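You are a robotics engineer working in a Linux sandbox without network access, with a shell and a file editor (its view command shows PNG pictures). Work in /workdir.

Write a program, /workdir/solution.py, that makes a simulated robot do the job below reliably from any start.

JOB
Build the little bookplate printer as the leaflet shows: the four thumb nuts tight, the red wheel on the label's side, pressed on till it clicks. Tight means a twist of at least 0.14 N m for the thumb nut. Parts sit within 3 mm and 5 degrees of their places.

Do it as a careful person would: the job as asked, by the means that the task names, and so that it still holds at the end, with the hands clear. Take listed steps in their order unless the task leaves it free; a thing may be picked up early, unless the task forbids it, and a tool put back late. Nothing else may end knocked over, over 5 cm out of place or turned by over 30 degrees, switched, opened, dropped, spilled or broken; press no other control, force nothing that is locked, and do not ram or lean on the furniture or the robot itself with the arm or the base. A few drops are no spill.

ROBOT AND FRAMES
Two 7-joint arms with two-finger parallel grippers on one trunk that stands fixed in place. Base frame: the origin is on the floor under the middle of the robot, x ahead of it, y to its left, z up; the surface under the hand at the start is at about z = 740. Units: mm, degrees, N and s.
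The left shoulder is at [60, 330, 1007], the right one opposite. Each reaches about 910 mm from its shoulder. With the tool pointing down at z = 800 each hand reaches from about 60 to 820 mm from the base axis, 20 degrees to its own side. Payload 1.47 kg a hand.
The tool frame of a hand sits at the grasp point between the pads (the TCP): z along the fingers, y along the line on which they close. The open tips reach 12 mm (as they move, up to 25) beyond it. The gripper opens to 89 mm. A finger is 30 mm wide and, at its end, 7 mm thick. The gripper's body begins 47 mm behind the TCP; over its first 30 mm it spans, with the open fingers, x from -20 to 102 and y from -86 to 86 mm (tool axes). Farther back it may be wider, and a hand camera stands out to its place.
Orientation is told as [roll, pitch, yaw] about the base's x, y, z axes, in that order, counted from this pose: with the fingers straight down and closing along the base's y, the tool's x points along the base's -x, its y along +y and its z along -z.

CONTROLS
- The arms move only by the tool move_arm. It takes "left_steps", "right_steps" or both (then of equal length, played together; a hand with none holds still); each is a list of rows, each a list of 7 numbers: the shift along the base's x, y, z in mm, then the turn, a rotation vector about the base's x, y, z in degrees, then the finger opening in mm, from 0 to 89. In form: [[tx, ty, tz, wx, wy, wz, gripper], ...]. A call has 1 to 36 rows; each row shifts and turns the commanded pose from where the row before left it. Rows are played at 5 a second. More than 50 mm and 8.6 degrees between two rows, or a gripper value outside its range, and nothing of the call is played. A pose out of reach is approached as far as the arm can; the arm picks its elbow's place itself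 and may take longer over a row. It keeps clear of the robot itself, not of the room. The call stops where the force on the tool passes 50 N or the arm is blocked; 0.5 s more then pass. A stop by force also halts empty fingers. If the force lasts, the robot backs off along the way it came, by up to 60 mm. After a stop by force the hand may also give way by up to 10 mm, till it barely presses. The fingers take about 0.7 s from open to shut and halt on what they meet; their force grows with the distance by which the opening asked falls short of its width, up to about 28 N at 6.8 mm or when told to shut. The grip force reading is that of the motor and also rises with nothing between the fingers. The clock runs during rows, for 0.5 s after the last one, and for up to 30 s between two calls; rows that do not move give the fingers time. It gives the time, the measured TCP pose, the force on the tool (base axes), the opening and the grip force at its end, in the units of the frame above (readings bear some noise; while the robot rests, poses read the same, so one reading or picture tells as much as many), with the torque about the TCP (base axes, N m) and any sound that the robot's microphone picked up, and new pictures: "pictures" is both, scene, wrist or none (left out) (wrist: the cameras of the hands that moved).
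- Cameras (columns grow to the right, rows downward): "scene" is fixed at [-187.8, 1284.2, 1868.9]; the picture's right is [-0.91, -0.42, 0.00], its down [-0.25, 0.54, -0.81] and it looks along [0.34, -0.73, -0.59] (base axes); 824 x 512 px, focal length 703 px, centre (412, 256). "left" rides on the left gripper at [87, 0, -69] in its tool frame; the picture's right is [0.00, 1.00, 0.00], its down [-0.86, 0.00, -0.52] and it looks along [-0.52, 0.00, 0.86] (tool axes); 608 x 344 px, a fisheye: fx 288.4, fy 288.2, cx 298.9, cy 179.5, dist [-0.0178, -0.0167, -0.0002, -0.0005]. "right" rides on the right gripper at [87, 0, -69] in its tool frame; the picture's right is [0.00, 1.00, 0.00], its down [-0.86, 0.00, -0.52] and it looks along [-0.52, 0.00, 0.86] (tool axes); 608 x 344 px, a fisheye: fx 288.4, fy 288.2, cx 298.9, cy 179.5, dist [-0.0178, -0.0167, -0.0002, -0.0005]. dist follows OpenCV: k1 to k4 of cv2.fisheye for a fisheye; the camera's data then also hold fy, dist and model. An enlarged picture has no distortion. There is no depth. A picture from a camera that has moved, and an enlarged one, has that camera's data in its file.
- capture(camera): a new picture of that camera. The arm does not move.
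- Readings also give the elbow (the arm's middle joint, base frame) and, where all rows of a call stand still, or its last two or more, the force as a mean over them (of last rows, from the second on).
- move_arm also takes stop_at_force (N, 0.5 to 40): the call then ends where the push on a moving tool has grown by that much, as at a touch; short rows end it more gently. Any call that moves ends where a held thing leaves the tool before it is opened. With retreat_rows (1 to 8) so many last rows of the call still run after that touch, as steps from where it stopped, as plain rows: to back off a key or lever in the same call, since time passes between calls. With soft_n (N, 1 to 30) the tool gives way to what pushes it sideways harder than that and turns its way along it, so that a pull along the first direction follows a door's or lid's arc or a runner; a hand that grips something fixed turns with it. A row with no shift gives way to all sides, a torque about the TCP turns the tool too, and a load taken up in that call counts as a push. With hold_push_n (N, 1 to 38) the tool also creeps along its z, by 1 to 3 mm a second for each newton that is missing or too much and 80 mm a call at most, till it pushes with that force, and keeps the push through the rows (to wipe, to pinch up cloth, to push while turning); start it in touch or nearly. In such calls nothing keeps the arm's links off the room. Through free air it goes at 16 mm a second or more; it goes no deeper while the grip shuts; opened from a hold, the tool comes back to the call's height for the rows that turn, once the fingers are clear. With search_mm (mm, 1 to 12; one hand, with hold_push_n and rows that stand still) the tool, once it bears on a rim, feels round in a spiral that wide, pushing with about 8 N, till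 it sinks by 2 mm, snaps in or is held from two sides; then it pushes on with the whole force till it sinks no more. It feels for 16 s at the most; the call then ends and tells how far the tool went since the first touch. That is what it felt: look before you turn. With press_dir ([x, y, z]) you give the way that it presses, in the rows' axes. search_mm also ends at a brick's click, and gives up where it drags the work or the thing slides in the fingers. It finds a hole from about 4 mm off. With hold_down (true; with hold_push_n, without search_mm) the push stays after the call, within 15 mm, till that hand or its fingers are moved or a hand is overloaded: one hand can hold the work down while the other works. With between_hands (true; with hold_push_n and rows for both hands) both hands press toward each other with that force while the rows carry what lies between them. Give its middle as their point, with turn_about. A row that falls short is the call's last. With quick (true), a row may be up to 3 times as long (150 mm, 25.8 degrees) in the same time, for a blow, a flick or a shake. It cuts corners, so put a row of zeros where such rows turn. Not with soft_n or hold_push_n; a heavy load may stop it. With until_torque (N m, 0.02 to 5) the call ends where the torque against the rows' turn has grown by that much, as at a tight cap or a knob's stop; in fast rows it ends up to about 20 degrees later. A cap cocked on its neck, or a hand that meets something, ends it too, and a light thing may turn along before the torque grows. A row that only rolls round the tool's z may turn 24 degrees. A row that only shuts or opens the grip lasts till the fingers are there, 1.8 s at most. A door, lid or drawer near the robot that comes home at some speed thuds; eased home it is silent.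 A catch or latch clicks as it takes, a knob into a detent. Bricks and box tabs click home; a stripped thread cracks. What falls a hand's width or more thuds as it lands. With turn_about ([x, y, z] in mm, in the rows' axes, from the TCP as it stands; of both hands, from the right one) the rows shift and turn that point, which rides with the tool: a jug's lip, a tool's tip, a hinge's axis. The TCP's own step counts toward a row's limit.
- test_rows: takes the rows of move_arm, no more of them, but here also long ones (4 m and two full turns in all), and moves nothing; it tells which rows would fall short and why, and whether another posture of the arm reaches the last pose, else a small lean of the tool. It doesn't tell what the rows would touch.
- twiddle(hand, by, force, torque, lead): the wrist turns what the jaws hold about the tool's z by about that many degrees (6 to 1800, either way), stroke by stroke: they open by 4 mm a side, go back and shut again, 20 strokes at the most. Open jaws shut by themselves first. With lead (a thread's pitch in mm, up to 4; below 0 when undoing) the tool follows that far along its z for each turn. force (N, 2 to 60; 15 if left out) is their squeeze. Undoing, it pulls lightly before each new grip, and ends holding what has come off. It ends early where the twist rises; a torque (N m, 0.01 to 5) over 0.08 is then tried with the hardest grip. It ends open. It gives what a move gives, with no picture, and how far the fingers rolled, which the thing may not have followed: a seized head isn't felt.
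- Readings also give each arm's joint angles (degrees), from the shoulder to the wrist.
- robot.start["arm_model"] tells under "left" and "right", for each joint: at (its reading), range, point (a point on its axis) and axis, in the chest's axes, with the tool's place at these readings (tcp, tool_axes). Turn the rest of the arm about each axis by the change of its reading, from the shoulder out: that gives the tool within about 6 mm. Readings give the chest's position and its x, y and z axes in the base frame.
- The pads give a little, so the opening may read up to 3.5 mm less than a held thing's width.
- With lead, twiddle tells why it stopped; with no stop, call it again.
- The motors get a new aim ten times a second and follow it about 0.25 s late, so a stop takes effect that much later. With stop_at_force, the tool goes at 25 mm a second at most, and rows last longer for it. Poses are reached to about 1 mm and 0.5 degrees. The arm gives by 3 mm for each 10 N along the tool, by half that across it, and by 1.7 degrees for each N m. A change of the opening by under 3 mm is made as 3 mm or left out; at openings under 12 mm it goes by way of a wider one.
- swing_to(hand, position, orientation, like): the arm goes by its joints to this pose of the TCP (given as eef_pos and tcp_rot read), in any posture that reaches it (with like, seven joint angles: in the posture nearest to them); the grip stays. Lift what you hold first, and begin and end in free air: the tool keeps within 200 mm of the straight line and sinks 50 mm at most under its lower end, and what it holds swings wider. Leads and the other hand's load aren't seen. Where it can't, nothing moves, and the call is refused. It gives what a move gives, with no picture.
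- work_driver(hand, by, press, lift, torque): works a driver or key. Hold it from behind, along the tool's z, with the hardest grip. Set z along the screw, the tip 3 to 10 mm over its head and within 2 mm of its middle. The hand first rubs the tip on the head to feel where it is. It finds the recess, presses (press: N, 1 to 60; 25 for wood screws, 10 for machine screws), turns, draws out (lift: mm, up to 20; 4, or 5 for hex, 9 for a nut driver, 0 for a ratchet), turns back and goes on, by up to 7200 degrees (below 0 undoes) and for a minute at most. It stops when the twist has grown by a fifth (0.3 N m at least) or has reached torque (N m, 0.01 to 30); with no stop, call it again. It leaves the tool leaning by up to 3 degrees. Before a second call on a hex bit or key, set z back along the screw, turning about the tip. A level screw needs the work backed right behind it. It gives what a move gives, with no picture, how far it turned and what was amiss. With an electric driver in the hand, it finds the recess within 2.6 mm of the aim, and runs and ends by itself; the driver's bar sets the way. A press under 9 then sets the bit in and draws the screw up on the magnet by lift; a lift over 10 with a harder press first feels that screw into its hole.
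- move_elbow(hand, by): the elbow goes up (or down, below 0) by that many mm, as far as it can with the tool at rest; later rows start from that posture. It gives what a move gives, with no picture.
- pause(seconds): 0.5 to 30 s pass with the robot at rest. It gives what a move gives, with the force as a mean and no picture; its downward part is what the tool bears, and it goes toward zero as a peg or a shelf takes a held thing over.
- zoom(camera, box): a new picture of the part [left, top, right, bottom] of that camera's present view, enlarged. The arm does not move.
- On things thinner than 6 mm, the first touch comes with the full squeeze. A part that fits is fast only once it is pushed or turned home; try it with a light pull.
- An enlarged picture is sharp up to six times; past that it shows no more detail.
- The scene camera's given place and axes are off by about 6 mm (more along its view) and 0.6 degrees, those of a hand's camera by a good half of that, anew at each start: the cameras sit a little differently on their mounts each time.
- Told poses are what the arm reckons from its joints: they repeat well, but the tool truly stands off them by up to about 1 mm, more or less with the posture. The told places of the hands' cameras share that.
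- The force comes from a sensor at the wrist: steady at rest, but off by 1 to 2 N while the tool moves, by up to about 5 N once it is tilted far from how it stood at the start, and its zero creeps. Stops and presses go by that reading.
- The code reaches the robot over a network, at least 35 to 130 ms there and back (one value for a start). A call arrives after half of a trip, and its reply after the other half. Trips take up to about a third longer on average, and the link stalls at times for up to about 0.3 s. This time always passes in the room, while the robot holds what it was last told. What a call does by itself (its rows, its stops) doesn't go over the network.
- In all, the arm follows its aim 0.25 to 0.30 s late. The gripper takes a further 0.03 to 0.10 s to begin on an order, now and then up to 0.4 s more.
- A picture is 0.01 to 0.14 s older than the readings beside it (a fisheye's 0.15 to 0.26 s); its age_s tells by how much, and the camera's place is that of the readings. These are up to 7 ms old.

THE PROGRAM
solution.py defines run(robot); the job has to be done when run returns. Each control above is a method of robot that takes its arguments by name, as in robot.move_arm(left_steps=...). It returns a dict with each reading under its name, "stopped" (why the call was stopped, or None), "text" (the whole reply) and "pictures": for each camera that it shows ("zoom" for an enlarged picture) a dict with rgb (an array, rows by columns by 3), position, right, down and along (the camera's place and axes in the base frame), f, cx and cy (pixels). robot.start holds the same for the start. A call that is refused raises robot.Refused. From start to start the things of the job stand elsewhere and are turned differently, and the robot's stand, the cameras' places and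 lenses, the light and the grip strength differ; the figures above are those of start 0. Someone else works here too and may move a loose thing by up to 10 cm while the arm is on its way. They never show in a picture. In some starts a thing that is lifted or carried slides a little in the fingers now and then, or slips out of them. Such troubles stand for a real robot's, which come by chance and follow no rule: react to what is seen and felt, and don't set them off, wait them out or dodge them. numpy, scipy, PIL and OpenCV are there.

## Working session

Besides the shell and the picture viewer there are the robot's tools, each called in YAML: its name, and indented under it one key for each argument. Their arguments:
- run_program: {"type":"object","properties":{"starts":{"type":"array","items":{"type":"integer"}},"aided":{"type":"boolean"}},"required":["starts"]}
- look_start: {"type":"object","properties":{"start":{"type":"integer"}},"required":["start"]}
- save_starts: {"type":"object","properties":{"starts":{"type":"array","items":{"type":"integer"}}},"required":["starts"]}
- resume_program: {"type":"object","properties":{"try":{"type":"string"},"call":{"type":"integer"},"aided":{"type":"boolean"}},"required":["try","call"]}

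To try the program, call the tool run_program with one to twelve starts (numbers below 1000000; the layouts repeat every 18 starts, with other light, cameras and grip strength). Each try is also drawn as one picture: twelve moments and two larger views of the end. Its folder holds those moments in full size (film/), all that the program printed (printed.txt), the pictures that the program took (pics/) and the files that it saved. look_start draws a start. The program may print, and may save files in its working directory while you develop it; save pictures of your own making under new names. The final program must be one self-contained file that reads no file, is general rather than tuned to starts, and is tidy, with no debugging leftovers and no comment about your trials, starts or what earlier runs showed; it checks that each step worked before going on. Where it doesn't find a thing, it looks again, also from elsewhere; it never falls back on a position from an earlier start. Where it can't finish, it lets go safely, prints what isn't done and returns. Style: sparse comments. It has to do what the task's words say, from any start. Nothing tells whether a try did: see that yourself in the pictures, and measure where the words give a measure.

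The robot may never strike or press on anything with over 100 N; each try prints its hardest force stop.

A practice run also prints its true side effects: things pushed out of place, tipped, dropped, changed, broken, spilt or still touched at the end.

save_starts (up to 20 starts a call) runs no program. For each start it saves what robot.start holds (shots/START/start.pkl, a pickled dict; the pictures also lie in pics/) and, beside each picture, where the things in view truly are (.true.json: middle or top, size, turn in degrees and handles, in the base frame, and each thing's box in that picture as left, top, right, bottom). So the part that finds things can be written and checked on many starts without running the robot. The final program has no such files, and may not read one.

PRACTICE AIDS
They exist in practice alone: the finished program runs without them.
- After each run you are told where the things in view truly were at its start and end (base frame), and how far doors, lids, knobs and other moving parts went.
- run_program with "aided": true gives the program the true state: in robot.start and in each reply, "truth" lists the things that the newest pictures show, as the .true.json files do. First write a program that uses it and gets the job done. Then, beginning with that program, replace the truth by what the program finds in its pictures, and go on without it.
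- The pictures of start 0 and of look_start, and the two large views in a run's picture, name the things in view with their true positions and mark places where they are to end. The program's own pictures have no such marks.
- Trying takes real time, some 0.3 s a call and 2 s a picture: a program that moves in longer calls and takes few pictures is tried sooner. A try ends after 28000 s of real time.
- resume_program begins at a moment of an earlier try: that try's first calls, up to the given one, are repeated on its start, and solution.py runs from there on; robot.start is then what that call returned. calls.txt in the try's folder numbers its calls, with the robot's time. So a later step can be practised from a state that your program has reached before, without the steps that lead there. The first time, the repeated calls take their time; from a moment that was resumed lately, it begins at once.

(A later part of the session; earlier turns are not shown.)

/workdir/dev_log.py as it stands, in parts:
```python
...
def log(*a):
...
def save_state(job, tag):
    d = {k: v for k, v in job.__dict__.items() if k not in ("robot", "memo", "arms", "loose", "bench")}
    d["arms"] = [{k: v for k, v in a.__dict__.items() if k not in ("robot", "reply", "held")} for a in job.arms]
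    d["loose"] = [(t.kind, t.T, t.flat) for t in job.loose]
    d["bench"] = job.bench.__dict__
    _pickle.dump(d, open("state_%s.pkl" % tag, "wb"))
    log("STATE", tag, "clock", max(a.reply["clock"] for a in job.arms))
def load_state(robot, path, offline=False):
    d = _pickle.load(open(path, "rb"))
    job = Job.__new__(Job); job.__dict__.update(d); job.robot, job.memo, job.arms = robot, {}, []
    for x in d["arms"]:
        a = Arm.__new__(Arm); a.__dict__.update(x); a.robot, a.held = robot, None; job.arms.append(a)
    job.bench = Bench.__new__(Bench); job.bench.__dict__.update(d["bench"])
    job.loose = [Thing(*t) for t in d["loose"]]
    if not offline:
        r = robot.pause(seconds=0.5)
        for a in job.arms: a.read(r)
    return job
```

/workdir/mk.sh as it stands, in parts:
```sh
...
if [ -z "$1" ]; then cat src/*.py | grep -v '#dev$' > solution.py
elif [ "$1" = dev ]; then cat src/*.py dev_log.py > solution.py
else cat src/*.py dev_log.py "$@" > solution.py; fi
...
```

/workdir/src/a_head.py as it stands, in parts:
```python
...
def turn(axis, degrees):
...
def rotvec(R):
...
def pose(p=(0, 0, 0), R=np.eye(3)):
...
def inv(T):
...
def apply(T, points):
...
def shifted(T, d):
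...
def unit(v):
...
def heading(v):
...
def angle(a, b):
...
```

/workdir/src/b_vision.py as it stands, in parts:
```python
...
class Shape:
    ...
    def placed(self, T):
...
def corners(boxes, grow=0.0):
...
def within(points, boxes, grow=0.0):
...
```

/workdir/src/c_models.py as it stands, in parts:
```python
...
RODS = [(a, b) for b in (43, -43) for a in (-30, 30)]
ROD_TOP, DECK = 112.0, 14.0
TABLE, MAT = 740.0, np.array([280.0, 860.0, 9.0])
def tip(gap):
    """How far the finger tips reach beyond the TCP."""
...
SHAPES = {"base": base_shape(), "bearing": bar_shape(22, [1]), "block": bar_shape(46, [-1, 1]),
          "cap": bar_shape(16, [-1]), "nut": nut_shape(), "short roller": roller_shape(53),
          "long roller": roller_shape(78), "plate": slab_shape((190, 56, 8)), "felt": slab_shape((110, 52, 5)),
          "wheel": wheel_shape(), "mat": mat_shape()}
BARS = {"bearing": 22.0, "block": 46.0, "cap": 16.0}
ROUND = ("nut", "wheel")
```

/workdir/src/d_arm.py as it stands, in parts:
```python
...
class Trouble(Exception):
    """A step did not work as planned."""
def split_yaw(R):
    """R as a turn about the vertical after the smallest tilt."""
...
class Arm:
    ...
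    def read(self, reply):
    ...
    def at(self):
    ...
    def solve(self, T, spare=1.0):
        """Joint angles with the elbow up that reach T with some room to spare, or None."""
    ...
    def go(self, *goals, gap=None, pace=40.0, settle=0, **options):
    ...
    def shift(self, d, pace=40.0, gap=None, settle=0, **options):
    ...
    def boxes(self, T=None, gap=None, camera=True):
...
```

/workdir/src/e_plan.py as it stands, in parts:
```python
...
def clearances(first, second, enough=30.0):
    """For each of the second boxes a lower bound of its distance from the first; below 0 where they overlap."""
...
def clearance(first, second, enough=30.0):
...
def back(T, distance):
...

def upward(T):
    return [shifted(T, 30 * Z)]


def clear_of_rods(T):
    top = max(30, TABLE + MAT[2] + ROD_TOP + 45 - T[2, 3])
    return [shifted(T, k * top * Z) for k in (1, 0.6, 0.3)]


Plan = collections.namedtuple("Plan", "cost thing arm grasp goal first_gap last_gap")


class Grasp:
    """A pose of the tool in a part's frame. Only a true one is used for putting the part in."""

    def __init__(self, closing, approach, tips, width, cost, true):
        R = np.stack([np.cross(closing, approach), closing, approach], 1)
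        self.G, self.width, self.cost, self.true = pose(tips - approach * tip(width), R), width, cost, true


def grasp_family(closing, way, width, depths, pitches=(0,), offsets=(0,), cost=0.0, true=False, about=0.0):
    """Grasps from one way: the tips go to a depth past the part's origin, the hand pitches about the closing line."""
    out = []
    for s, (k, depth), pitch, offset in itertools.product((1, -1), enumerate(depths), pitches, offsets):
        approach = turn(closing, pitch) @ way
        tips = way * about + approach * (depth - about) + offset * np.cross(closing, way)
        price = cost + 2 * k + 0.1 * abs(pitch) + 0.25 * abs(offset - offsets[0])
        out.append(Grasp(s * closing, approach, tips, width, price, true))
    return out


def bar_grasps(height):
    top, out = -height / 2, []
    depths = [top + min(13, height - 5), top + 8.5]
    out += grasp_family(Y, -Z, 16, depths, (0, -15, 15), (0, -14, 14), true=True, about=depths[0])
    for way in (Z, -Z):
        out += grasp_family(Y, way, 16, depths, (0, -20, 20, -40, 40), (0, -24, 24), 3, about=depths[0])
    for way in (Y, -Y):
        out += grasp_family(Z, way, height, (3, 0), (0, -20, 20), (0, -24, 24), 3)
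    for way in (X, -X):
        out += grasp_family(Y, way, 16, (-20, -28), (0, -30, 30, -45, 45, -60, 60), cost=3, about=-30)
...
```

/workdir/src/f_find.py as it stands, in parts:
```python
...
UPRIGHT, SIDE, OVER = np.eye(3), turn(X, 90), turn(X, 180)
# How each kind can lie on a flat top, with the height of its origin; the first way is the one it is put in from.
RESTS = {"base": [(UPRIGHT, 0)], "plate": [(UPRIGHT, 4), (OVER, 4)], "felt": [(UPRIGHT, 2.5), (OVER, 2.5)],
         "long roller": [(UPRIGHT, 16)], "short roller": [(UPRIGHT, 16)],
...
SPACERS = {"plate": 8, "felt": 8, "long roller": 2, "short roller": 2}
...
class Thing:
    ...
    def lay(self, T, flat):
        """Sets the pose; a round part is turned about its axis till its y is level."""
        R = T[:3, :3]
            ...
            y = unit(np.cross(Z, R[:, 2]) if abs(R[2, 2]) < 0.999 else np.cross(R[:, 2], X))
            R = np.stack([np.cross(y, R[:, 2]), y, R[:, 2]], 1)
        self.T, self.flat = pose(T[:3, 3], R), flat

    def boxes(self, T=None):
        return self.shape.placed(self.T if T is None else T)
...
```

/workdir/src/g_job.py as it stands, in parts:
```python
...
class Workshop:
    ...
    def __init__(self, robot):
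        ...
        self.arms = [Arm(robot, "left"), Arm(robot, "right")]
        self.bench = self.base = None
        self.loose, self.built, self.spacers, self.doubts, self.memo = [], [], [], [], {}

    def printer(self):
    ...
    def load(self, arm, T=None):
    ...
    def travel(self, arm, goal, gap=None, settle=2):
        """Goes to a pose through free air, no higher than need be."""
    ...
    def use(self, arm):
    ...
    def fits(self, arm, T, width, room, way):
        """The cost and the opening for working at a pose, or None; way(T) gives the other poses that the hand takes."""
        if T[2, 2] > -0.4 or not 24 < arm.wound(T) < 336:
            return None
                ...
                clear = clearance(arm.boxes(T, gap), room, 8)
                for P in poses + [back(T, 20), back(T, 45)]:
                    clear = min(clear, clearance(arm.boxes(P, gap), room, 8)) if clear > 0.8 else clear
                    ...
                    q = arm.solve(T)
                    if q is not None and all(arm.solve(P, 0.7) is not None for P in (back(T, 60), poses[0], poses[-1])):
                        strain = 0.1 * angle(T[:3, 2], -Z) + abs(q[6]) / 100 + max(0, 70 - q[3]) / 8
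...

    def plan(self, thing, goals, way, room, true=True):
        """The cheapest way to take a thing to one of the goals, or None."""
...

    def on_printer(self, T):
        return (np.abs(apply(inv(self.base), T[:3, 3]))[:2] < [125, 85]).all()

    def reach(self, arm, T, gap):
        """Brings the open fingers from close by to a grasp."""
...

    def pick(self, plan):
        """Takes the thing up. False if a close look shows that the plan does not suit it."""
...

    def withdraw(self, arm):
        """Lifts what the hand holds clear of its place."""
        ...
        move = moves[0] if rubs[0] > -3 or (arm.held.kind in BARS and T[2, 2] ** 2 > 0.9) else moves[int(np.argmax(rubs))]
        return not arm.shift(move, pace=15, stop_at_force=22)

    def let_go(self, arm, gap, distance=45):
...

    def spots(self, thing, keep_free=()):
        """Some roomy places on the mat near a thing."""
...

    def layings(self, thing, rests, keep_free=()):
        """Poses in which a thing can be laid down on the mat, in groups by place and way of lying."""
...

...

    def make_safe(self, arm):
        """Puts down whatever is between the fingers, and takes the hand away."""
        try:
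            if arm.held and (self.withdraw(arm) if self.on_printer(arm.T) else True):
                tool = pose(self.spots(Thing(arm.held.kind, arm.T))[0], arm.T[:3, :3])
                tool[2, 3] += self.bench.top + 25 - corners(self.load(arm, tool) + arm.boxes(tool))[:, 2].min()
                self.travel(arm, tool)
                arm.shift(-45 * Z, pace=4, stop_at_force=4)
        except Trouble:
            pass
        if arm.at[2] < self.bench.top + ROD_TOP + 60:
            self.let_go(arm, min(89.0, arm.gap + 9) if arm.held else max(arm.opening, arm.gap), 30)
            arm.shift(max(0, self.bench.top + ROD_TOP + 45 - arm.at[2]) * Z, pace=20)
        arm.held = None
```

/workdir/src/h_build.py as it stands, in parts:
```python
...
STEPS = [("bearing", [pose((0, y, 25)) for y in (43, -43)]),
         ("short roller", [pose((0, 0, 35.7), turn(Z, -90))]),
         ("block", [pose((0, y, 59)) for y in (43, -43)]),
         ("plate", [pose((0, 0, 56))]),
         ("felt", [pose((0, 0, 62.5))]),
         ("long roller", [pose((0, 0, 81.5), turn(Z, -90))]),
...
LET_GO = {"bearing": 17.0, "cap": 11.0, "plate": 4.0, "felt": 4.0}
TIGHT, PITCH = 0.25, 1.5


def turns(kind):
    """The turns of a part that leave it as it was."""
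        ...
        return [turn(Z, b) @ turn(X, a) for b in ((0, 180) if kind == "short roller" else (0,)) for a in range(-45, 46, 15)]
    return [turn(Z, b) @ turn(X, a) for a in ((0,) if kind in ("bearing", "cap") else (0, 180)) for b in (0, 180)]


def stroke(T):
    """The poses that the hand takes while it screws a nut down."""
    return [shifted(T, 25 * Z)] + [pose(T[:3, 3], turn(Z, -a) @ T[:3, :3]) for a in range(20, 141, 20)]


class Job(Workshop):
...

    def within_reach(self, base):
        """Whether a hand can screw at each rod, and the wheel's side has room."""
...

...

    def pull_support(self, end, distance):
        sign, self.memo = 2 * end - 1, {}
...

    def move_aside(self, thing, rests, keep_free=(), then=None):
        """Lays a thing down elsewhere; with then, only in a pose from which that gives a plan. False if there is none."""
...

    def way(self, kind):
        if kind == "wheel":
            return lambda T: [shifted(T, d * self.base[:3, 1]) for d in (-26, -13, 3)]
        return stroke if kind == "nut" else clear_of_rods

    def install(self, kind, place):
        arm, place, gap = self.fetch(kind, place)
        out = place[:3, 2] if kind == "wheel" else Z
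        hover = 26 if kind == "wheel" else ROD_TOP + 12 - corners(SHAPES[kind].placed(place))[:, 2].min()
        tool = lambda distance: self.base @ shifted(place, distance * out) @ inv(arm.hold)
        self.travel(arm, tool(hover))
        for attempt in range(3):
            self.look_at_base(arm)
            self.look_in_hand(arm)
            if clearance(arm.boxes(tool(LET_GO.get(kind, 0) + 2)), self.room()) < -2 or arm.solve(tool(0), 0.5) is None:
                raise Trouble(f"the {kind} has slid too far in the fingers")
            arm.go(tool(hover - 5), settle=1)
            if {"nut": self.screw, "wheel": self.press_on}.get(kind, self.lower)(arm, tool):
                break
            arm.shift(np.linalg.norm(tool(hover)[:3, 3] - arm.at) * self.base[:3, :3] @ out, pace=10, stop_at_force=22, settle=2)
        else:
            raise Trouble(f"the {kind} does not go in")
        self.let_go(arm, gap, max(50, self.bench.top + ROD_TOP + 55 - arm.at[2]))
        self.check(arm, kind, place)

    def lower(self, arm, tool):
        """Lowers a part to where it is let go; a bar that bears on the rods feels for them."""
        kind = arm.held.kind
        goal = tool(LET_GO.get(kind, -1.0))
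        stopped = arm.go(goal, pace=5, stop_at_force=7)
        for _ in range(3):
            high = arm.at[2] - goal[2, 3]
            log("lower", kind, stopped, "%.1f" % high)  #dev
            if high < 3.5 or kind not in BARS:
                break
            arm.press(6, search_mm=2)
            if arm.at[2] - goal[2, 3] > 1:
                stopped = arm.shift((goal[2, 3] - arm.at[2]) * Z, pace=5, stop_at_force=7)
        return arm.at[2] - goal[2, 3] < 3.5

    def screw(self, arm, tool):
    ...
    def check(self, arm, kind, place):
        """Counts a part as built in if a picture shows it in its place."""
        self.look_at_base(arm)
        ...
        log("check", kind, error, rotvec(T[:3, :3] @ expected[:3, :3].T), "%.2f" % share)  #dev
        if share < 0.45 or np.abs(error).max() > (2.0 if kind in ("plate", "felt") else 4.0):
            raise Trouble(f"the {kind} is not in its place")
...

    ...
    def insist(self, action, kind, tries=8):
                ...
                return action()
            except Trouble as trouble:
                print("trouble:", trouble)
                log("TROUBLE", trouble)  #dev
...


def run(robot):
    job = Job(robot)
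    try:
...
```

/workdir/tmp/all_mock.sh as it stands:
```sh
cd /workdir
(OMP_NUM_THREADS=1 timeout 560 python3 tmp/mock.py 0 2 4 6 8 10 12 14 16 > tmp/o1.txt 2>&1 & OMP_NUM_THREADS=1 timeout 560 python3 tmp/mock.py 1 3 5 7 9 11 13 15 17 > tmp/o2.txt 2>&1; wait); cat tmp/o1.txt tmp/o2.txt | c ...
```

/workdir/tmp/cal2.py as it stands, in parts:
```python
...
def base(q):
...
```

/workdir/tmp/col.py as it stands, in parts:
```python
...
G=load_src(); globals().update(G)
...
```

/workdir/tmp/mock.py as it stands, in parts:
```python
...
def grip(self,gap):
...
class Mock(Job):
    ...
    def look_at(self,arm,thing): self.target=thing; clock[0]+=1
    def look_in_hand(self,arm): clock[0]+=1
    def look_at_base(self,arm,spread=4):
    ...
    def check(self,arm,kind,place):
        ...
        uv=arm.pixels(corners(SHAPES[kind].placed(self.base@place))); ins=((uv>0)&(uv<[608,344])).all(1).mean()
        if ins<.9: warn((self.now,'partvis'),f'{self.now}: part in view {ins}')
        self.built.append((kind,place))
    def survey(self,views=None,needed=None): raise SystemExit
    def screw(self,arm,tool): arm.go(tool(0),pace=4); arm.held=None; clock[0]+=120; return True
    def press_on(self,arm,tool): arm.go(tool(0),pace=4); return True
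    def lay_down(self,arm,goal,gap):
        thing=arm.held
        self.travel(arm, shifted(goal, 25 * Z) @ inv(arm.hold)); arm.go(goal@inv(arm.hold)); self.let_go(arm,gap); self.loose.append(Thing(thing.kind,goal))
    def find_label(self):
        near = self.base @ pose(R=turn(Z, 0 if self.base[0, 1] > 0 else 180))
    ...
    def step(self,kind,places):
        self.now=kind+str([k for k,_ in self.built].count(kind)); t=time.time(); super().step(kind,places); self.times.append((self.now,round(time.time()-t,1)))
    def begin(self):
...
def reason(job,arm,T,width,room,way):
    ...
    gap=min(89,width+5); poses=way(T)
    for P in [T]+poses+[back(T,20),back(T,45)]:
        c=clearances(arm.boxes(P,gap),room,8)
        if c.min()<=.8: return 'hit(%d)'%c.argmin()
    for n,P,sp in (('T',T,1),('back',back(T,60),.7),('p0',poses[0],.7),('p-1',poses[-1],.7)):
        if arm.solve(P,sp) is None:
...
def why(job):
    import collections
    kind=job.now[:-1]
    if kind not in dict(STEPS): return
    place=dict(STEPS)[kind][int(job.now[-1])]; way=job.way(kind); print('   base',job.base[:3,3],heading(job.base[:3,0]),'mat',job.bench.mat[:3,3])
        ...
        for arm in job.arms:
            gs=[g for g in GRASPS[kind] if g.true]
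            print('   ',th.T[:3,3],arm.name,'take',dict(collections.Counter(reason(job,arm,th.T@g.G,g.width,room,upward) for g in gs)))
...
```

```bash
cd /workdir && cp -r src tmp/src_v1 && python3 - <<'E'
import re
s=open('src/e_plan.py').read()
head=s[:s.index('def upward(T):')]
new=head+'''def upward(T):
    return [back(T, 70), back(T, 45), shifted(T, 30 * Z)]


def clear_of_rods(T):
    top = max(30, TABLE + MAT[2] + ROD_TOP + 45 - T[2, 3])
    return [shifted(T, k * top * Z) for k in (1, 0.6, 0.3)] + [back(T, 45)]


Plan = collections.namedtuple("Plan", "cost thing arm grasp goal first_gap last_gap")


class Grasp:
    """A pose of the tool in a part's frame."""

    def __init__(self, closing, approach, tips, width, cost):
        R = np.stack([np.cross(closing, approach), closing, approach], 1)
        self.G, self.width, self.cost = pose(tips - approach * tip(width), R), width, cost


def grasp_family(closing, way, width, depths, pitches=(0,), offsets=(0,), about=0.0):
    """Grasps from one way: the tips go to a depth past the part's origin, the hand pitches about the closing line."""
    out = []
    for s, (k, depth), pitch, offset in itertools.product((1, -1), enumerate(depths), pitches, offsets):
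        approach = turn(closing, pitch) @ way
        tips = way * about + approach * (depth - about) + offset * np.cross(closing, way)
        out.append(Grasp(s * closing, approach, tips, width, 2 * k + 0.1 * abs(pitch) + 0.25 * abs(offset - offsets[0])))
    return out


def fitting_grasps(kind):
    """The grasps in which a part can be put in its place, cheapest first."""
    if kind in BARS:
        depths = [min(13, BARS[kind] - 5) - BARS[kind] / 2, 8.5 - BARS[kind] / 2]
        families = [grasp_family(Y, -Z, 16, depths, (0, -15, 15), (0, -14, 14), depths[0])]
    elif kind in ROUND:
        size = (25.5, (5, 3)) if kind == "nut" else (58, (8, 4), (-45, 45, -60, 60, -80, 80, -90, 90))
        families = [grasp_family(turn(Z, a) @ Y, -Z, *size) for a in range(0, 180, 30 if kind == "nut" else 15)]
    elif kind in ("plate", "felt"):
        size = (56, (2.5,)) if kind == "plate" else (52, (5, 1.4))
        families = [grasp_family(Y, -Z, *size, (0, -15, 15), (s * 59, s * 48)) for s in (-1, 1)]
    else:
        ways = [turn(X, a) @ -Z for a in (0, 15, -15, 30, -30, 45, -45)]
        families = [grasp_family(np.cross(way, X), way, 32, (9, 6), (0, -15, 15, -30, 30)) for way in ways]
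    return sorted(sum(families, []), key=lambda grasp: grasp.cost)


def pinches(kind):
    """The ways to squeeze a part: the closing line, the width, and the points that a pad can bear on."""
    if kind in ROUND:
        line = np.outer(np.linspace(-4.2, 4.2, 9), Z)
        return [(turn(Z, a) @ Y, 25.5 if kind == "nut" else 58, line) for a in range(0, 180, 30)]
    if kind.endswith("roller"):
        return [(turn(X, a) @ Y, 32, np.outer(np.arange(-30, 31, 2), X)) for a in (0, -20, 20, -40, 40)]
    half = SHAPES[kind].boxes[0][1]
    grid = np.array(list(itertools.product(*(np.linspace(0.5 - h, h - 0.5, 11) for h in half))))
    return [(axis, 2 * half @ axis, grid[np.abs(grid @ axis) < 1e-6]) for axis in (Y, Z, X) if half @ axis < 43]


def carrying_grasps(thing, room, faces):
    """Grasps for laying a part on the mat with one of the faces up, cheapest first.

    With each come the part's pose over the mat as it is let go, and the pose that it tips into.
    """
    now, edge, out = thing.T[2, :3], thing.shape.rows[:, :3], []
    near = [box for box, clear in zip(room, clearances(thing.boxes(), room, 50)) if clear < 50]
    depth, offset = (v.ravel() for v in np.meshgrid(np.arange(-34, 13.0), np.arange(-36, 37, 3.0)))
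    for (closing, width, face), pitch in itertools.product(pinches(thing.kind), range(-70, 71, 10)):
        approach = turn(closing, pitch) @ unit(closing * (closing @ now) - now)
        if approach @ now > -0.33:
            continue
        across = np.cross(closing, approach)
        tips = np.outer(depth, approach) + np.outer(offset, across)
        sunk = depth[:, None] - face @ approach
        bearing = (sunk > 0.8) & (sunk < 20) & (np.abs(offset[:, None] - face @ across) < 14)
        share = bearing / np.maximum(bearing.sum(1, keepdims=True), 1)
        spread = np.sqrt(np.maximum(share @ (face ** 2).sum(1) - ((share @ face) ** 2).sum(1), 1e-6))
        lever = np.linalg.norm(np.cross(share @ face, now), axis=1)
        ends = np.array(list(itertools.product((-16, 0, 16), (-width / 2 - 9.7, width / 2 + 9.7), (0, -20))))
        fingers = tips[:, None] + np.vstack([ends, ends * [1, (width + 5) / (width + 19.4), 1]]) @ [across, closing, approach]
        usable = (spread > 1) & (lever < 5 * spread) & ~((sunk > 45) & (np.abs(offset[:, None] - face @ across) < 90)).any(1)
        usable[usable] = ~within(apply(thing.T, fingers[usable].reshape(-1, 3)), near, 1.2).reshape(-1, 24).any(1)
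        for up in faces(closing) if usable.any() else ():
            leeway = TIPPING.get(thing.kind, 0) * np.sign(np.cross(up, now) @ closing) * (angle(up, now) > 40)
            for lean in {0, leeway / 2, leeway}:
                held_up = turn(closing, lean) @ up
                drop = np.maximum((edge @ held_up).min() + 1.2 - (fingers @ held_up).min(1), 0)
                cost = 14 / spread + 0.25 * lever + drop + 0.1 * abs(pitch) + 0.1 * abs(lean) + 0.05 * np.abs(offset) + 4 * (width > 80)
                for band in (offset < -13, np.abs(offset) < 13, offset > 13) if approach @ held_up < -0.33 else ():
                    for k in sorted(np.flatnonzero(usable & band & (drop < 7)), key=cost.__getitem__)[:1]:
                        released, resting = (pose(-(edge @ u).min() * Z, np.array([np.cross(closing, u), closing, u])) for u in (held_up, up))
                        out += [(Grasp(s * closing, approach, tips[k], width, cost[k]), shifted(released, drop[k] * Z), resting) for s in (1, -1)]
    return sorted(out, key=lambda option: option[0].cost)


def top_up(closing):
    return [Z] if abs(closing[2]) < 0.01 else []


def side_up(closing):
    return [s * (Y if abs(closing[2]) > 0.99 else np.cross(closing, Z)) for s in (-1, 1)]


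GRASPS = {kind: fitting_grasps(kind) for kind in SHAPES if kind not in ("base", "mat")}
SUPPORTS = [grasp_family(Y, -Z, 68, (-36,), (0, -15, 15, -30, 30), (s * 68,), -36) for s in (-1, 1)]
# How far from lying flat a part may be let go and still tip that way.
TIPPING = {"nut": 36, "cap": 28, "bearing": 18}
'''
open('src/e_plan.py','w').write(new)
E
```

```text
(no output)
```

```bash
cd /workdir && python3 - <<'E'
def sub(path, a, b, count=1):
    s=open(path).read(); assert a in s, (path,a); open(path,'w').write(s.replace(a,b,count))
def between(path, a, b, new):
    s=open(path).read(); i=s.index(a); j=s.index(b,i) if b else len(s); open(path,'w').write(s[:i]+new+s[j:])
open('tmp/ed.py','w').write('''def sub(path, a, b, count=1):
    path='/workdir/src/'+path; s=open(path).read(); assert a in s, (path,a); open(path,'w').write(s.replace(a,b,count))
def between(path, a, b, new):
    path='/workdir/src/'+path; s=open(path).read(); i=s.index(a); j=s.index(b,i) if b else len(s); open(path,'w').write(s[:i]+new+s[j:])
''')
P='src/e_plan.py'
sub(P,'''for k in (1, 0.6, 0.3)] + [back(T, 45)]''','''for k in (1, 0.6, 0.3)] + [back(T, 70), back(T, 45)]''')
sub(P,'''def carrying_grasps(thing, room, faces):
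    """Grasps for laying a part on the mat with one of the faces up, cheapest first.
''','''def faces(kind, closing, tilts):
    """The directions in a part that point up when it lies at one of the tilts with the closing line level."""
    if kind.endswith("roller"):
        return [np.cross(X, closing)]
    side, over = Y if closing[2] else np.cross(closing, Z), 0 if kind in EITHER_WAY else 180
    return [up for up, tilt in ((Z, 0), (side, 90), (-side, 90), (-Z, over)) if tilt in tilts and abs(up @ closing) < 0.01]


def carrying_grasps(thing, room, tilts):
    """Grasps for laying a part on the mat at one of the tilts, cheapest first.
''')
sub(P,'''        for up in faces(closing) if usable.any() else ():
            leeway = TIPPING.get(thing.kind, 0) * np.sign(np.cross(up, now) @ closing) * (angle(up, now) > 40)
''','''        for up in faces(thing.kind, closing, tilts) if usable.any() else ():
            tips_over = angle(up, now) > 40 and (thing.kind in BARS or up[2] > 0)
            leeway = TIPPING.get(thing.kind, 0) * np.sign(np.cross(up, now) @ closing) * tips_over
''')
between(P,'def top_up(closing)','GRASPS = {','')
sub('src/c_models.py','ROUND = ("nut", "wheel")','ROUND, EITHER_WAY = ("nut", "wheel"), ("block", "plate", "felt")')
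sub('src/f_find.py','''            R = np.stack([np.cross(y, R[:, 2]), y, R[:, 2]], 1)
''','''            R = np.stack([np.cross(y, R[:, 2]), y, R[:, 2]], 1)
        elif self.kind in EITHER_WAY and R[2, 2] < -0.5:
            R = R @ OVER
''')
sub('src/f_find.py','''"""Sets the pose; a round part is turned about its axis till its y is level."""''','''"""Sets the pose; of the poses that look the same it takes the most upright one."""''')
sub('src/f_find.py','''RESTS = {"base": [(UPRIGHT, 0)], "plate": [(UPRIGHT, 4), (OVER, 4)]''','''RESTS = {"base": [(UPRIGHT, 0)], "plate": [(UPRIGHT, 4), (OVER, 4)]''')
sub('src/f_find.py',"# How each kind can lie on a flat top, with the height of its origin; the first way is the one it is put in from.","# How each kind can lie on a flat top, with the height of its origin.")

J='src/g_job.py'
sub(J,'''for P in poses + [back(T, 20), back(T, 45)]:''','''for P in poses + [back(T, 20)]:''')
sub(J,'''for P in (back(T, 60), poses[0], poses[-1])):''','''for P in (poses[0], poses[-1])):''')
sub(J,'''        if T[2, 2] > -0.4 or not''','''        if T[2, 2] > -0.3 or not''')
between(J,'    def plan(self, thing','    def on_printer','''    def taking(self, arm, thing, grasp, room):
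        return self.fits(arm, thing.T @ grasp.G, grasp.width, room, clear_of_rods if self.on_printer(thing.T) else upward)

    def plan(self, thing, goals, way, room):
        """The cheapest way to take a thing to one of the goals, or None."""
        best = None
        for grasp, arm in itertools.product(GRASPS[thing.kind], self.arms) if thing.flat or thing.kind != "nut" else ():
            bound = best.cost - grasp.cost if best else math.inf
            usable = [goal for goal in goals if goal[2, :3] @ grasp.G[:3, 2] < -0.5] if bound > 1.5 else []
            taking = usable and self.taking(arm, thing, grasp, room)
            for goal in usable if taking and taking[0] < bound else ():
                putting = self.fits(arm, goal @ grasp.G, grasp.width, room, way)
                if putting and (not best or grasp.cost + taking[0] + putting[0] < best.cost):
                    best = Plan(grasp.cost + taking[0] + putting[0], thing, arm, grasp, goal, taking[1], putting[1])
        return best

''')
between(J,'    def pick(self, plan)','    def withdraw','''    def seize(self, plan):
        """Shuts the fingers on the thing. False if a close look shows that the plan does not suit it."""
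        _, thing, arm, grasp, _, gap, _ = plan
        self.use(arm)
        self.travel(arm, back(thing.T @ grasp.G, 70), gap)
        before, flat, self.memo = thing.T[:3, :3], thing.flat, {}
        self.look_at(arm, thing)
        taking = self.taking(arm, thing, grasp, self.room(thing))
        if not taking or np.abs(rotvec(thing.T[:3, :3] @ before.T)).max() > 10 or (flat and not thing.flat):
            return False
        self.reach(arm, thing.T @ grasp.G, taking[1])
        arm.grip(grasp.width - 9)
        if abs(arm.gap - grasp.width + 1) > 4:
            arm.grip(taking[1])
            raise Trouble(f"the fingers missed the {thing.kind}")
        arm.hold = inv(grasp.G)
        arm.hold[[0, 2], 3] = (inv(arm.T) @ thing.T)[[0, 2], 3]
        arm.held, arm.width = thing, grasp.width
        self.loose.remove(thing)
        return True

''')
sub(J,'''        return not arm.shift(move, pace=15, stop_at_force=22)
''','''        if arm.shift(move, pace=15, stop_at_force=22):
            raise Trouble(f"the {arm.held.kind} is stuck")
''')
between(J,'    def layings(self','    def make_safe','''    def move_aside(self, thing, tilts, keep_free=(), then=None):
        """Lays a thing down at a roomy place, where then(thing, room) gives a plan. False if there is no way."""
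        room, spots, self.memo = self.room(thing), self.spots(thing, keep_free), {}
        others, plans, onward = room[len(self.bench.solid):] + self.spacers + list(keep_free), [], {}

        def price(T):
            laid = Thing(thing.kind, T)
            key = np.rint(10 * laid.T).astype(int).tobytes()
            if key not in onward:
                plan = clearance(laid.boxes(), others) > 10 and (then(laid, room) if then else Plan(0, *[None] * 6))
                onward[key] = 0.5 * plan.cost if plan else None
            return onward[key]

        for (grasp, released, resting), arm in itertools.product(carrying_grasps(thing, room, tilts), self.arms):
            taking, known = self.taking(arm, thing, grasp, room), len(plans)
            for spot in spots if taking else ():
                for P in (pose(spot, turn(Z, yaw)) for yaw in range(0, 360, 30)):
                    putting = price(P @ resting) is not None and self.fits(arm, P @ released @ grasp.G, grasp.width, room, upward)
                    if putting:
                        cost = grasp.cost + taking[0] + putting[0] + price(P @ resting)
                        plans.append((Plan(cost, thing, arm, grasp, P @ released, taking[1], putting[1]), P @ resting))
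                if len(plans) > known:
                    break
            if len({plan.grasp for plan, _ in plans}) >= 6:
                break
        if not plans:
            return False
        plan, resting = min(plans, key=lambda option: option[0].cost)
        log("aside", thing.kind, thing.T[:3, 3], thing.T[2, :3], "->", plan.goal[:3, 3], plan.goal[2, :3], resting[2, :3], "%.1f %.1f" % (plan.cost, plan.grasp.cost), plan.arm.name, plan.grasp.width, "pitch %.0f %.0f" % tuple(angle((T @ plan.grasp.G)[:3, 2], -Z) for T in (thing.T, plan.goal)))  #dev
        if self.seize(plan):
            self.withdraw(plan.arm)
            self.lay_down(plan.arm, plan.goal, plan.last_gap)
            self.loose.append(Thing(thing.kind, resting))
        return True

    def lay_down(self, arm, goal, gap):
        self.travel(arm, shifted(goal, 25 * Z) @ inv(arm.hold))
        self.look_in_hand(arm)
        arm.go(shifted(goal, 10 * Z) @ inv(arm.hold), settle=1)
        arm.shift(-13 * Z, pace=2, stop_at_force=3)
        self.let_go(arm, gap)

''')
between(J,'    def make_safe',None,'''    def make_safe(self, arm):
        """Puts down whatever is between the fingers, and takes the hand away."""
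        with contextlib.suppress(*self.failures):
            if arm.held:
                if self.on_printer(arm.T):
                    self.withdraw(arm)
                tool = pose(self.spots(Thing(arm.held.kind, arm.T))[0], arm.T[:3, :3])
                tool[2, 3] += self.bench.top + 25 - corners(self.load(arm, tool) + arm.boxes(tool))[:, 2].min()
                self.travel(arm, tool)
                arm.shift(-45 * Z, pace=4, stop_at_force=4)
        high = self.bench.top + ROD_TOP + 45
        with contextlib.suppress(*self.failures):
            if arm.held or arm.at[2] < high:
                self.let_go(arm, min(89.0, arm.gap + 9) if arm.held else max(arm.opening, arm.gap), 30)
                arm.shift(max(0, high - arm.at[2]) * Z, pace=20)
''')
sub(J,'''        self.bench = self.base = None
''','''        self.bench = self.base = None
        self.failures = Trouble, robot.Refused
''')
sub('src/a_head.py','import collections\n','import collections\nimport contextlib\n')
sub(J,'''    def spots(self, thing, keep_free=()):''','''    def spots(self, thing, keep_free=()):''')

H='src/h_build.py'
sub(H,'''    return [turn(Z, b) @ turn(X, a) for a in ((0,) if kind in ("bearing", "cap") else (0, 180)) for b in (0, 180)]''','''    return [turn(Z, b) @ turn(X, a) for a in ((0, 180) if kind in EITHER_WAY else (0,)) for b in (0, 180)]''')
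sub(H,'''    return [shifted(T, 25 * Z)] + [pose''','''    return [shifted(T, 30 * Z)] + [pose''')
sub(H,'TIGHT, PITCH = 0.25, 1.5\n','''TIGHT, PITCH = 0.25, 1.5
# How far from its shoulder a hand can stand upright over a rod, and how far the base may be drawn.
REACH, DRAW = 697.0, 45.0
''')
between(H,'    def within_reach','    def pull_support','''    def lack(self, base):
        """By how much the worst rod is out of reach, or the room at the wheel's side is too tight."""
        stretch = max(min(np.linalg.norm((apply(base, (x, y, 0)) - arm.shoulder)[:2]) for arm in self.arms) for x, y in RODS)
        room = clearance([(base @ pose((0, -110, 80)), np.array([30, 20, 5]))], self.bench.behind, 60)
        return max(stretch - REACH, 22 - room)

    def choose_stand(self):
        """Where the base has to stand for the hands to work on it, or None if it may stay."""
        if self.lack(self.base) < 0:
            return None
        square = heading(self.bench.mat[:3, 1]) + (0 if self.base[:3, 0] @ self.bench.mat[:3, 1] > 0 else 180)
        shifts = [np.array([a, b, 0]) for a in range(-60, 1, 3) for b in range(-60, 61, 6) if math.hypot(a, b) <= DRAW]
        cost = lambda T: (max(self.lack(T), -22) + 0.1 * np.abs(T - self.base)[:2, 3].sum()
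                          - 5 * clearance(SHAPES["base"].placed(T)[:1], self.spacers, 16))
        return min((pose(self.base[:3, 3] + d, turn(Z, square)) for d in shifts), key=cost)

    def draw_to(self, stand):
        """Walks the empty base to a stand by its two supports."""
        swept = [(T, half + 10) for T, half in SHAPES["base"].placed(stand)[:1]]
        for _ in range(6):
            blocking = [thing for thing in self.loose if thing.kind not in SPACERS and clearance(thing.boxes(), swept) < 0]
            if blocking:
                self.move_aside(blocking[0], (0, 90, 180), swept)
        for _ in range(7):
            wanted = apply(inv(self.base) @ stand, [(-68, 0, 0), (68, 0, 0)])[:, :2] - [(-68, 0), (68, 0)]
            log("draw", wanted.ravel())  #dev
            if np.abs(wanted).max() < 3.5:
                break
            pulls = np.linalg.solve([[1, 0.4], [0.4, 1]], wanted[:, 1])
            end = int(np.abs(pulls).argmax())
            self.pull_support(end, wanted[end, 0], float(np.clip(pulls[end], -30, 30)))

''')
between(H,'    def pull_support','    def way(self','''    def pull_support(self, end, along, across):
        sign, self.memo = 2 * end - 1, {}
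        pivot = pose((-160 * sign, 0, 0))
        swung = pivot @ pose(R=turn(Z, sign * math.degrees(across / 228))) @ inv(pivot)
        options = [(grasp.cost + taking[0], arm, grasp, taking[1]) for grasp in SUPPORTS[end] for arm in self.arms
                   for taking in [self.fits(arm, self.base @ grasp.G, 68, self.room(), upward)] if taking]
        if not options:
            raise Trouble("the base is out of reach")
        _, arm, grasp, gap = min(options, key=lambda option: option[0])
        self.use(arm)
        self.travel(arm, back(self.base @ grasp.G, 70), gap)
        self.look_at_base(arm)
        self.reach(arm, self.base @ grasp.G, gap)
        arm.grip(55)
        for move, way in ((swung, across * Y), (pose(along * X), along * X)):
            if np.linalg.norm(way) > 2:
                slack = 3 * unit(self.base[:3, :3] @ way)
                arm.go(shifted(self.base @ move @ inv(self.base) @ arm.T, slack), pace=4, stop_at_force=38)
                arm.shift(-slack)
                self.base = self.base @ move
        self.let_go(arm, gap, 80)
        self.look_at_base(arm, 6)

    def fetch(self, kind, place):
        """Gets a part into a hand in a grasp that suits its place, moving or turning it on the mat first if need be."""
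        lift, way = LET_GO.get(kind, 0.0) * Z, self.way(kind)
        for _ in range(8):
            goals = [shifted(self.base @ place @ pose(R=R), lift) for R in turns(kind)]
            onward, plans = lambda thing, room: self.plan(thing, goals, way, room), []
            parts = [thing for thing in self.loose if thing.kind == kind]
            parts = [thing for thing in parts if self.on_printer(thing.T)] or parts
            for thing in parts:
                self.memo = {}
                plans += filter(None, [onward(thing, self.room(thing))])
            plan = min(plans, key=lambda plan: plan.cost, default=None)
            log("plan", kind, plan and ("%.1f" % plan.cost, plan.thing.T[:3, 3], plan.arm.name, plan.grasp.G[:3, 3], plan.grasp.G[:3, 2], plan[5:], round(split_yaw((plan.goal @ plan.grasp.G)[:3, :3])[0])))  #dev
            if plan and self.seize(plan):
                self.withdraw(plan.arm)
                return plan.arm, inv(self.base) @ shifted(plan.goal, -lift), plan.last_gap
            if not plan and not self.rearrange(parts, onward):
                break
        raise Trouble(f"no {kind} could be taken up")

    def rearrange(self, parts, onward):
        """One move that brings one of the parts nearer to being put in. False if there is none."""
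        moves = [(thing, (0, 90) if thing.kind == "wheel" else (0,), onward) for thing in parts]
        moves += [(thing, (90,), None) for thing in parts if thing.T[2, 2] < -0.5]
        moves += [(thing, (0, 90, 180), None) for thing in parts if np.linalg.norm(self.spots(thing)[0] - thing.T[:3, 3]) > 45]
        moves += [(other, (0, 90, 180), None) for thing in parts for other in self.loose
                  if other is not thing and clearance(thing.boxes(), other.boxes()) < 25]
        return any(self.move_aside(thing, tilts, then=then) for thing, tilts, then in moves)

''')
between(H,'    def way(self','    def lower(self','''    def way(self, kind):
        if kind == "wheel":
            return lambda T: [back(T, 50)] + [shifted(T, d * self.base[:3, 1]) for d in (3, -13, -26)]
        return stroke if kind == "nut" else clear_of_rods

    def install(self, kind, place):
        arm, place, gap = self.fetch(kind, place)
        out = place[:3, 2] if kind == "wheel" else Z
        hover = 26 if kind == "wheel" else ROD_TOP + 12 - corners(SHAPES[kind].placed(place))[:, 2].min()
        tool = lambda distance: self.base @ shifted(place, distance * out) @ inv(arm.hold)
        self.travel(arm, tool(hover))
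        for _ in range(3):
            self.look_at_base(arm)
            self.look_in_hand(arm)
            if clearance(arm.boxes(tool(LET_GO.get(kind, 0) + 2)), self.room()) < -2 or arm.solve(tool(0), 0.5) is None:
                raise Trouble(f"the {kind} has slid too far in the fingers")
            arm.go(tool(hover - 5), settle=1)
            if {"nut": self.screw, "wheel": self.press_on}.get(kind, self.lower)(arm, tool):
                break
            arm.shift(np.linalg.norm(tool(hover)[:3, 3] - arm.at) * self.base[:3, :3] @ out, pace=10, stop_at_force=22, settle=2)
        else:
            raise Trouble(f"the {kind} does not go in")
        self.let_go(arm, gap, max(40, self.bench.top + ROD_TOP + 55 - arm.at[2]))
        if kind not in ROUND:
            self.check(arm, kind, place)

    def resume(self, thing, place):
        """Drives home a nut that is on its rod, or the wheel that is on its stub."""
        self.memo = {}
        plan = self.plan(thing, [thing.T], self.way(thing.kind), self.room(thing))
        if not plan or not self.seize(plan):
            raise Trouble(f"the {thing.kind} cannot be taken where it is")
        arm, left = plan.arm, (inv(self.base @ place) @ thing.T)[2, 3]
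        T = arm.T
        tool = lambda distance: shifted(T, (distance - left) * (self.base @ place)[:3, 2])
        done = self.screw(arm, tool) if thing.kind == "nut" else self.press_on(arm, tool) or left < 1.5
        if not done:
            raise Trouble(f"the {thing.kind} does not go home")
        self.let_go(arm, plan.last_gap)

''')
between(H,'        if share < 0.45 or np.abs(error)','def run(robot)','''        if share < 0.45 or not in_place(kind, inv(expected) @ T):
            raise Trouble(f"the {kind} is not in its place")

    def build(self):
        self.begin()
        self.insist(self.find_label, "base")
        stand = self.choose_stand()
        if stand is not None:
            self.insist(lambda: self.draw_to(stand), "base")
        for kind, places in STEPS:
            for _ in places:
                log("=====", kind)  #dev
                self.built.append((kind, self.insist(lambda: self.step(kind, places), kind)))
                save_state(self, kind.replace(" ", "_") + str([k for k, _ in self.built].count(kind)))  #dev

    def step(self, kind, places):
        """Puts in one more part of a kind and gives its place."""
        free = [P for P in places if all(np.linalg.norm((P - B)[:3, 3]) > 1 for k, B in self.built if k == kind)]
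        for thing, place in itertools.product(self.loose, free):
            if thing.kind == kind and in_place(kind, inv(self.base @ place) @ thing.T):
                log("found in place", kind, (inv(self.base @ place) @ thing.T)[:3, 3])  #dev
                self.resume(thing, place) if kind in ROUND else self.loose.remove(thing)
                return place
        self.install(kind, free[0])
        return free[0]

    def insist(self, action, kind, tries=8):
        """Does an action; after trouble the hands are freed and the bench is looked over again."""
        for attempt in range(tries):
            try:
                if attempt:
                    self.survey(needed=[kind])
                return action()
            except self.failures as trouble:
                print("Trouble:", trouble)
                log("TROUBLE", trouble)  #dev
                for arm in self.arms:
                    self.make_safe(arm)
        raise Trouble(f"gave up on the {kind}")


''')
sub(H,'''def stroke(T):''','''def in_place(kind, D):
    """Whether a part that is off its place by D sits there; a nut or the wheel only has to be started."""
    if kind in ROUND:
        return np.linalg.norm(D[:2, 3]) < 4 and -5 < D[2, 3] < 13 and angle(D[:3, 2], Z) < 12
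    square = max(abs(D[0, 0]) if kind == "short roller" else D[0, 0], 0) if kind.endswith("roller") else max(
        np.trace(D[:3, :3] @ R) for R in turns(kind)) / 2 - 0.5
    return np.linalg.norm(D[:3, 3]) < (2.2 if kind in ("plate", "felt") else 3.5) and square > math.cos(math.radians(4))


def stroke(T):''')
sub(H,'''"""Counts a part as built in if a picture shows it in its place."""''','''"""Makes sure by a picture that a part is in its place."""''')
sub(H,'''    except Trouble as trouble:
        done''','''    except job.failures as trouble:
        done''')
sub('dev_log.py','("robot", "memo", "arms", "loose", "bench")','("robot", "memo", "arms", "loose", "bench", "failures")')
sub('dev_log.py','job.robot, job.memo, job.arms = robot, {}, []','job.robot, job.memo, job.arms, job.failures = robot, {}, [], (Trouble, robot.Refused)')
M='tmp/mock.py'
sub(M,"        self.built.append((kind,place))\n","")
sub(M,"super().step(kind,places); self.times.append((self.now,round(time.time()-t,1)))","r=super().step(kind,places); self.times.append((self.now,round(time.time()-t,1))); return r")
between(M,"    def lay_down","    def find_label","""    def lay_down(self,arm,goal,gap):
        self.travel(arm, shifted(goal, 25 * Z) @ inv(arm.hold)); arm.go(goal@inv(arm.hold)); self.let_go(arm,gap)
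""")
sub(M,"[g for g in GRASPS[kind] if g.true]","GRASPS[kind]")
sub(M,"[T]+poses+[back(T,20),back(T,45)]","[T]+poses+[back(T,20)]")
sub(M,"('back',back(T,60),.7),","")
sub(M,"if ins<.9: warn","if ins<.4: warn")
E
./mk.sh dev && bash tmp/all_mock.sh
```

```text
1723 solution.py
== layout 0
    aside block [584.9 245.4 772. ] [-0. -0.  1.] -> [470.8 279.6 772. ] [0. 0. 1.] [0. 0. 1.] 17.2 9.4 left 84.0 pitch 20 20
    aside cap [398.3 391.5 748. ] [-0. -1. -0.] -> [510.8 239.6 759.6] [ 0.  -0.5  0.9] [0. 0. 1.] 24.1 9.7 left 84.0 pitch 0 62
    aside nut [575.1 338.  757.5] [ 0. -0.  1.] -> [510.8 319.6 757.5] [0. 0. 1.] [0. 0. 1.] 16.7 6.3 left 25.5 pitch 10 10
    aside nut [331.3 295.  753. ] [-0.7  0.   0.7] -> [510.9 199.6 758. ] [0. 0. 1.] [0. 0. 1.] 19.7 6.1 right 25.5 pitch 0 45
  sim 1004 s, compute 19 s []
== layout 2
    aside bearing [653.1 142.3 760. ] [0. 0. 1.] -> [570.6 139.  760. ] [0. 0. 1.] [0. 0. 1.] 12.5 5.4 left 16.0 pitch 10 10
    aside block [708.4 278.1 772. ] [ 0. -0.  1.] -> [570.6 139.  772. ] [0. 0. 1.] [0. 0. 1.] 20.6 10.4 left 84.0 pitch 20 20
  !! block1: load hit -3.4 left [691.1 276.5 822.2]
  FAILED at felt0 no felt could be taken up
   base [587.8 -57.4 749. ] 90.03239928440064 mat [580.5 -61.  749. ]
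    [488.4 -60.4 759.5] left take {'hit(22)': 20, 'hit(20)': 28}
        put {'ok': 20, 'tilt': 96, 'hit(20)': 42, 'hit(22)': 8, 'ik-T None': 4, 'hit(12)': 6, 'hit(9)': 4, 'hit(21)': 6, 'hit(11)': 4, 'hit(10)': 2}
    [488.4 -60.4 759.5] right take {'hit(22)': 20, 'hit(20)': 28}
        put {'ok': 24, 'tilt': 96, 'hit(20)': 42, 'hit(22)': 8, 'hit(12)': 6, 'hit(9)': 4, 'hit(21)': 6, 'hit(11)': 4, 'hit(10)': 2}
  sim 315 s, compute 10 s []
== layout 4
  !! start: unreachable left [ 451.5  324.7 1049.9] yaw 0 tilt 0 in begin
    aside nut [274.8 482.6 752.5] [-0.7  0.   0.7] -> [434.9 453.3 759.5] [-0.3 -0.2  1. ] [0. 0. 1.] 25.0 10.2 left 25.5 pitch 22 31
    aside nut [534.6 411.3 757.5] [ 0. -0.  1.] -> [454.9 453.3 757.5] [0. 0. 1.] [0. 0. 1.] 19.5 8.1 left 25.5 pitch 20 20
  sim 936 s, compute 16 s []
== layout 6
    aside block [653. 221. 772.] [0. 0. 1.] -> [520.8 277.6 772. ] [0. 0. 1.] [0. 0. 1.] 18.3 8.8 left 84.0 pitch 20 20
  !! cap1: load hit -1.6 left [620.5 309.  808.8]
  sim 951 s, compute 14 s []
== layout 8
    aside nut [330.1 367.  754.5] [-0.7  0.   0.7] -> [509.  267.7 759.5] [-0.3  0.2  1. ] [0. 0. 1.] 18.6 7.1 right 25.5 pitch 21 23
    aside nut [323.3 307.8 752.8] [-1.  0. -0.] -> [509.  247.7 759.6] [-0.3  0.   1. ] [0. 0. 1.] 21.2 8.4 right 25.5 pitch 10 62
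  sim 955 s, compute 16 s []
== layout 10
    aside nut [378.5 360.2 753.1] [-0.8  0.   0.7] -> [517.5 429.4 759.5] [-0.3  0.   1. ] [0. 0. 1.] 20.0 8.4 left 25.5 pitch 10 41
  sim 929 s, compute 15 s []
== layout 12
    aside block [570.9 134.2 772. ] [ 0. -0.  1.] -> [539.6 237.8 772. ] [0. 0. 1.] [0. 0. 1.] 3.1 1.5 left 16.0 pitch 0 0
    aside bearing [739.9 282.1 760. ] [-0. -0.  1.] -> [599.4 377.8 760. ] [0. 0. 1.] [0. 0. 1.] 24.4 9.5 left 84.0 pitch 30 30
    aside bearing [724.8 401.8 760. ] [0. 0. 1.] -> [599.4 377.8 760. ] [0. 0. 1.] [0. 0. 1.] 15.4 6.1 left 16.0 pitch 20 20
  !! bearing1: load hit -2.1 left [729.2 401.3 829.3]
  sim 1005 s, compute 22 s []
== layout 14
    aside nut [379.4 196.8 753.9] [-0.7  0.   0.7] -> [440.4 199.6 757.5] [0. 0. 1.] [0. 0. 1.] 18.2 6.4 left 25.5 pitch 0 48
  sim 946 s, compute 13 s []
== layout 16
    aside short roller [ 650. -150.  767.] [0. 0. 1.] -> [490.9 -30.4 764.7] [0. 0. 1.] [0. 0. 1.] 4.5 1.6 right 32 pitch 0 0
    aside cap [683. 365. 757.] [0. 0. 1.] -> [490.9 229.6 757. ] [0. 0. 1.] [0. 0. 1.] 23.9 10.1 left 84.0 pitch 30 30
  sim 940 s, compute 18 s []
== layout 1
  !! block1: load hit -0.9 left [568.6 283.9 834.3]
    aside nut [593. 210. 757.] [0. 0. 1.] -> [510.9 199.6 757.5] [0. 0. 1.] [0. 0. 1.] 19.1 9.0 left 25.5 pitch 20 20
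  sim 930 s, compute 13 s []
== layout 3
    aside cap [546. 255. 757.] [0. 0. 1.] -> [380.9 229.6 757. ] [0. 0. 1.] [0. 0. 1.] 25.4 12.1 left 84.0 pitch 30 30
    aside nut [303. 399. 757.] [0. 0. 1.] -> [460.8 369.6 757.5] [0. 0. 1.] [0. 0. 1.] 17.3 7.8 left 25.5 pitch 20 20
  sim 927 s, compute 17 s []
== layout 5
    aside block [685. 345. 772.] [0. 0. 1.] -> [650.9 219.6 772. ] [0. 0. 1.] [0. 0. 1.] 17.1 9.4 left 84.0 pitch 20 20
    aside nut [426. 267. 748.] [0. 0. 1.] -> [510.9 219.6 757.5] [0. 0. 1.] [0. 0. 1.] 11.4 5.3 left 25.5 pitch 0 0
  sim 936 s, compute 17 s []
== layout 7
    aside cap [375.4 253.1 748. ] [-0. -1. -0.] -> [579.6 183.8 759.6] [ 0.  -0.5  0.9] [0. 0. 1.] 24.7 11.8 right 84.0 pitch 0 62
  sim 976 s, compute 17 s []
== layout 9
    aside cap [357.5  87.6 757. ] [-0.  0.  1.] -> [ 499.6 -330.4  757. ] [0. 0. 1.] [0. 0. 1.] 7.4 1.8 right 16.0 pitch 0 0
    aside bearing [339.9 410.6 760. ] [ 0. -0.  1.] -> [402.  369.9 760. ] [0. 0. 1.] [0. 0. 1.] 14.4 6.1 left 16.0 pitch 20 20
    aside wheel [ 526.9 -431.   769.5] [-0.  0.  1.] -> [ 519.4 -390.5  778. ] [1. 0. 0.] [1. 0. 0.] 25.8 7.2 right 58 pitch 20 70
  sim 1024 s, compute 77 s [('wheel0', 62.0)]
== layout 11
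    aside cap [372.5 232.8 748. ] [-0.  0.  1.] -> [519.6 190.3 757. ] [0. 0. 1.] [0. 0. 1.] 8.4 2.0 left 16.0 pitch 0 0
    aside nut [375.9 115.3 752.8] [-1.  0. -0.] -> [439.6 150.3 760.6] [-0.6  0.   0.8] [0. 0. 1.] 20.1 9.1 right 25.5 pitch 0 54
  sim 949 s, compute 15 s []
== layout 13
    aside bearing [384.7 442.9 761.4] [-0.1 -0.3  1. ] -> [540.6 273.9 760. ] [0. 0. 1.] [0. 0. 1.] 14.2 6.3 left 84.0 pitch 9 15
    aside nut [428.  530.  752.4] [-0.3  0.   0.9] -> [500.2 473.9 757.5] [0. 0. 1.] [0. 0. 1.] 14.3 6.2 left 25.5 pitch 10 17
    aside nut [624.2 412.5 757.5] [ 0. -0.  1.] -> [520.3 413.9 757.5] [0. 0. 1.] [0. 0. 1.] 16.2 6.3 left 25.5 pitch 10 10
    aside nut [402.2 347.7 757.4] [-0.2  0.   1. ] -> [520.4 373.9 757.5] [0. 0. 1.] [0. 0. 1.] 12.2 5.3 left 25.5 pitch 0 10
  sim 985 s, compute 16 s []
== layout 15
    aside bearing [735. 125. 760.] [0. 0. 1.] -> [540.9 139.6 760. ] [0. 0. 1.] [0. 0. 1.] 13.4 1.6 left 16.0 pitch 0 0
  !! block0: unreachable left [687.6 -63.3 934.3] yaw 90 tilt 15 in travel
    aside nut [695. 344. 757.] [0. 0. 1.] -> [540.9 159.6 757.5] [0. 0. 1.] [0. 0. 1.] 10.7 5.2 left 25.5 pitch 0 0
  sim 1016 s, compute 30 s [('nut2', 6.9)]
== layout 17
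    aside short roller [ 649.5 -150.5  767. ] [ 0. -0.  1.] -> [ 589.6 -231.5  764.7] [0. 0. 1.] [0. 0. 1.] 8.4 1.6 right 32 pitch 0 0
    aside block [685.5 393.1 772. ] [-0.  0.  1.] -> [510.8 388.7 772. ] [0. 0. 1.] [0. 0. 1.] 17.5 9.4 left 84.0 pitch 20 20
    aside nut [428.7 428.2 749.1] [-0.3  0.   1. ] -> [510.9 448.7 757.5] [0. 0. 1.] [0. 0. 1.] 12.5 5.6 left 25.5 pitch 0 18
  sim 964 s, compute 25 s [('short roller0', 8.0)]
```

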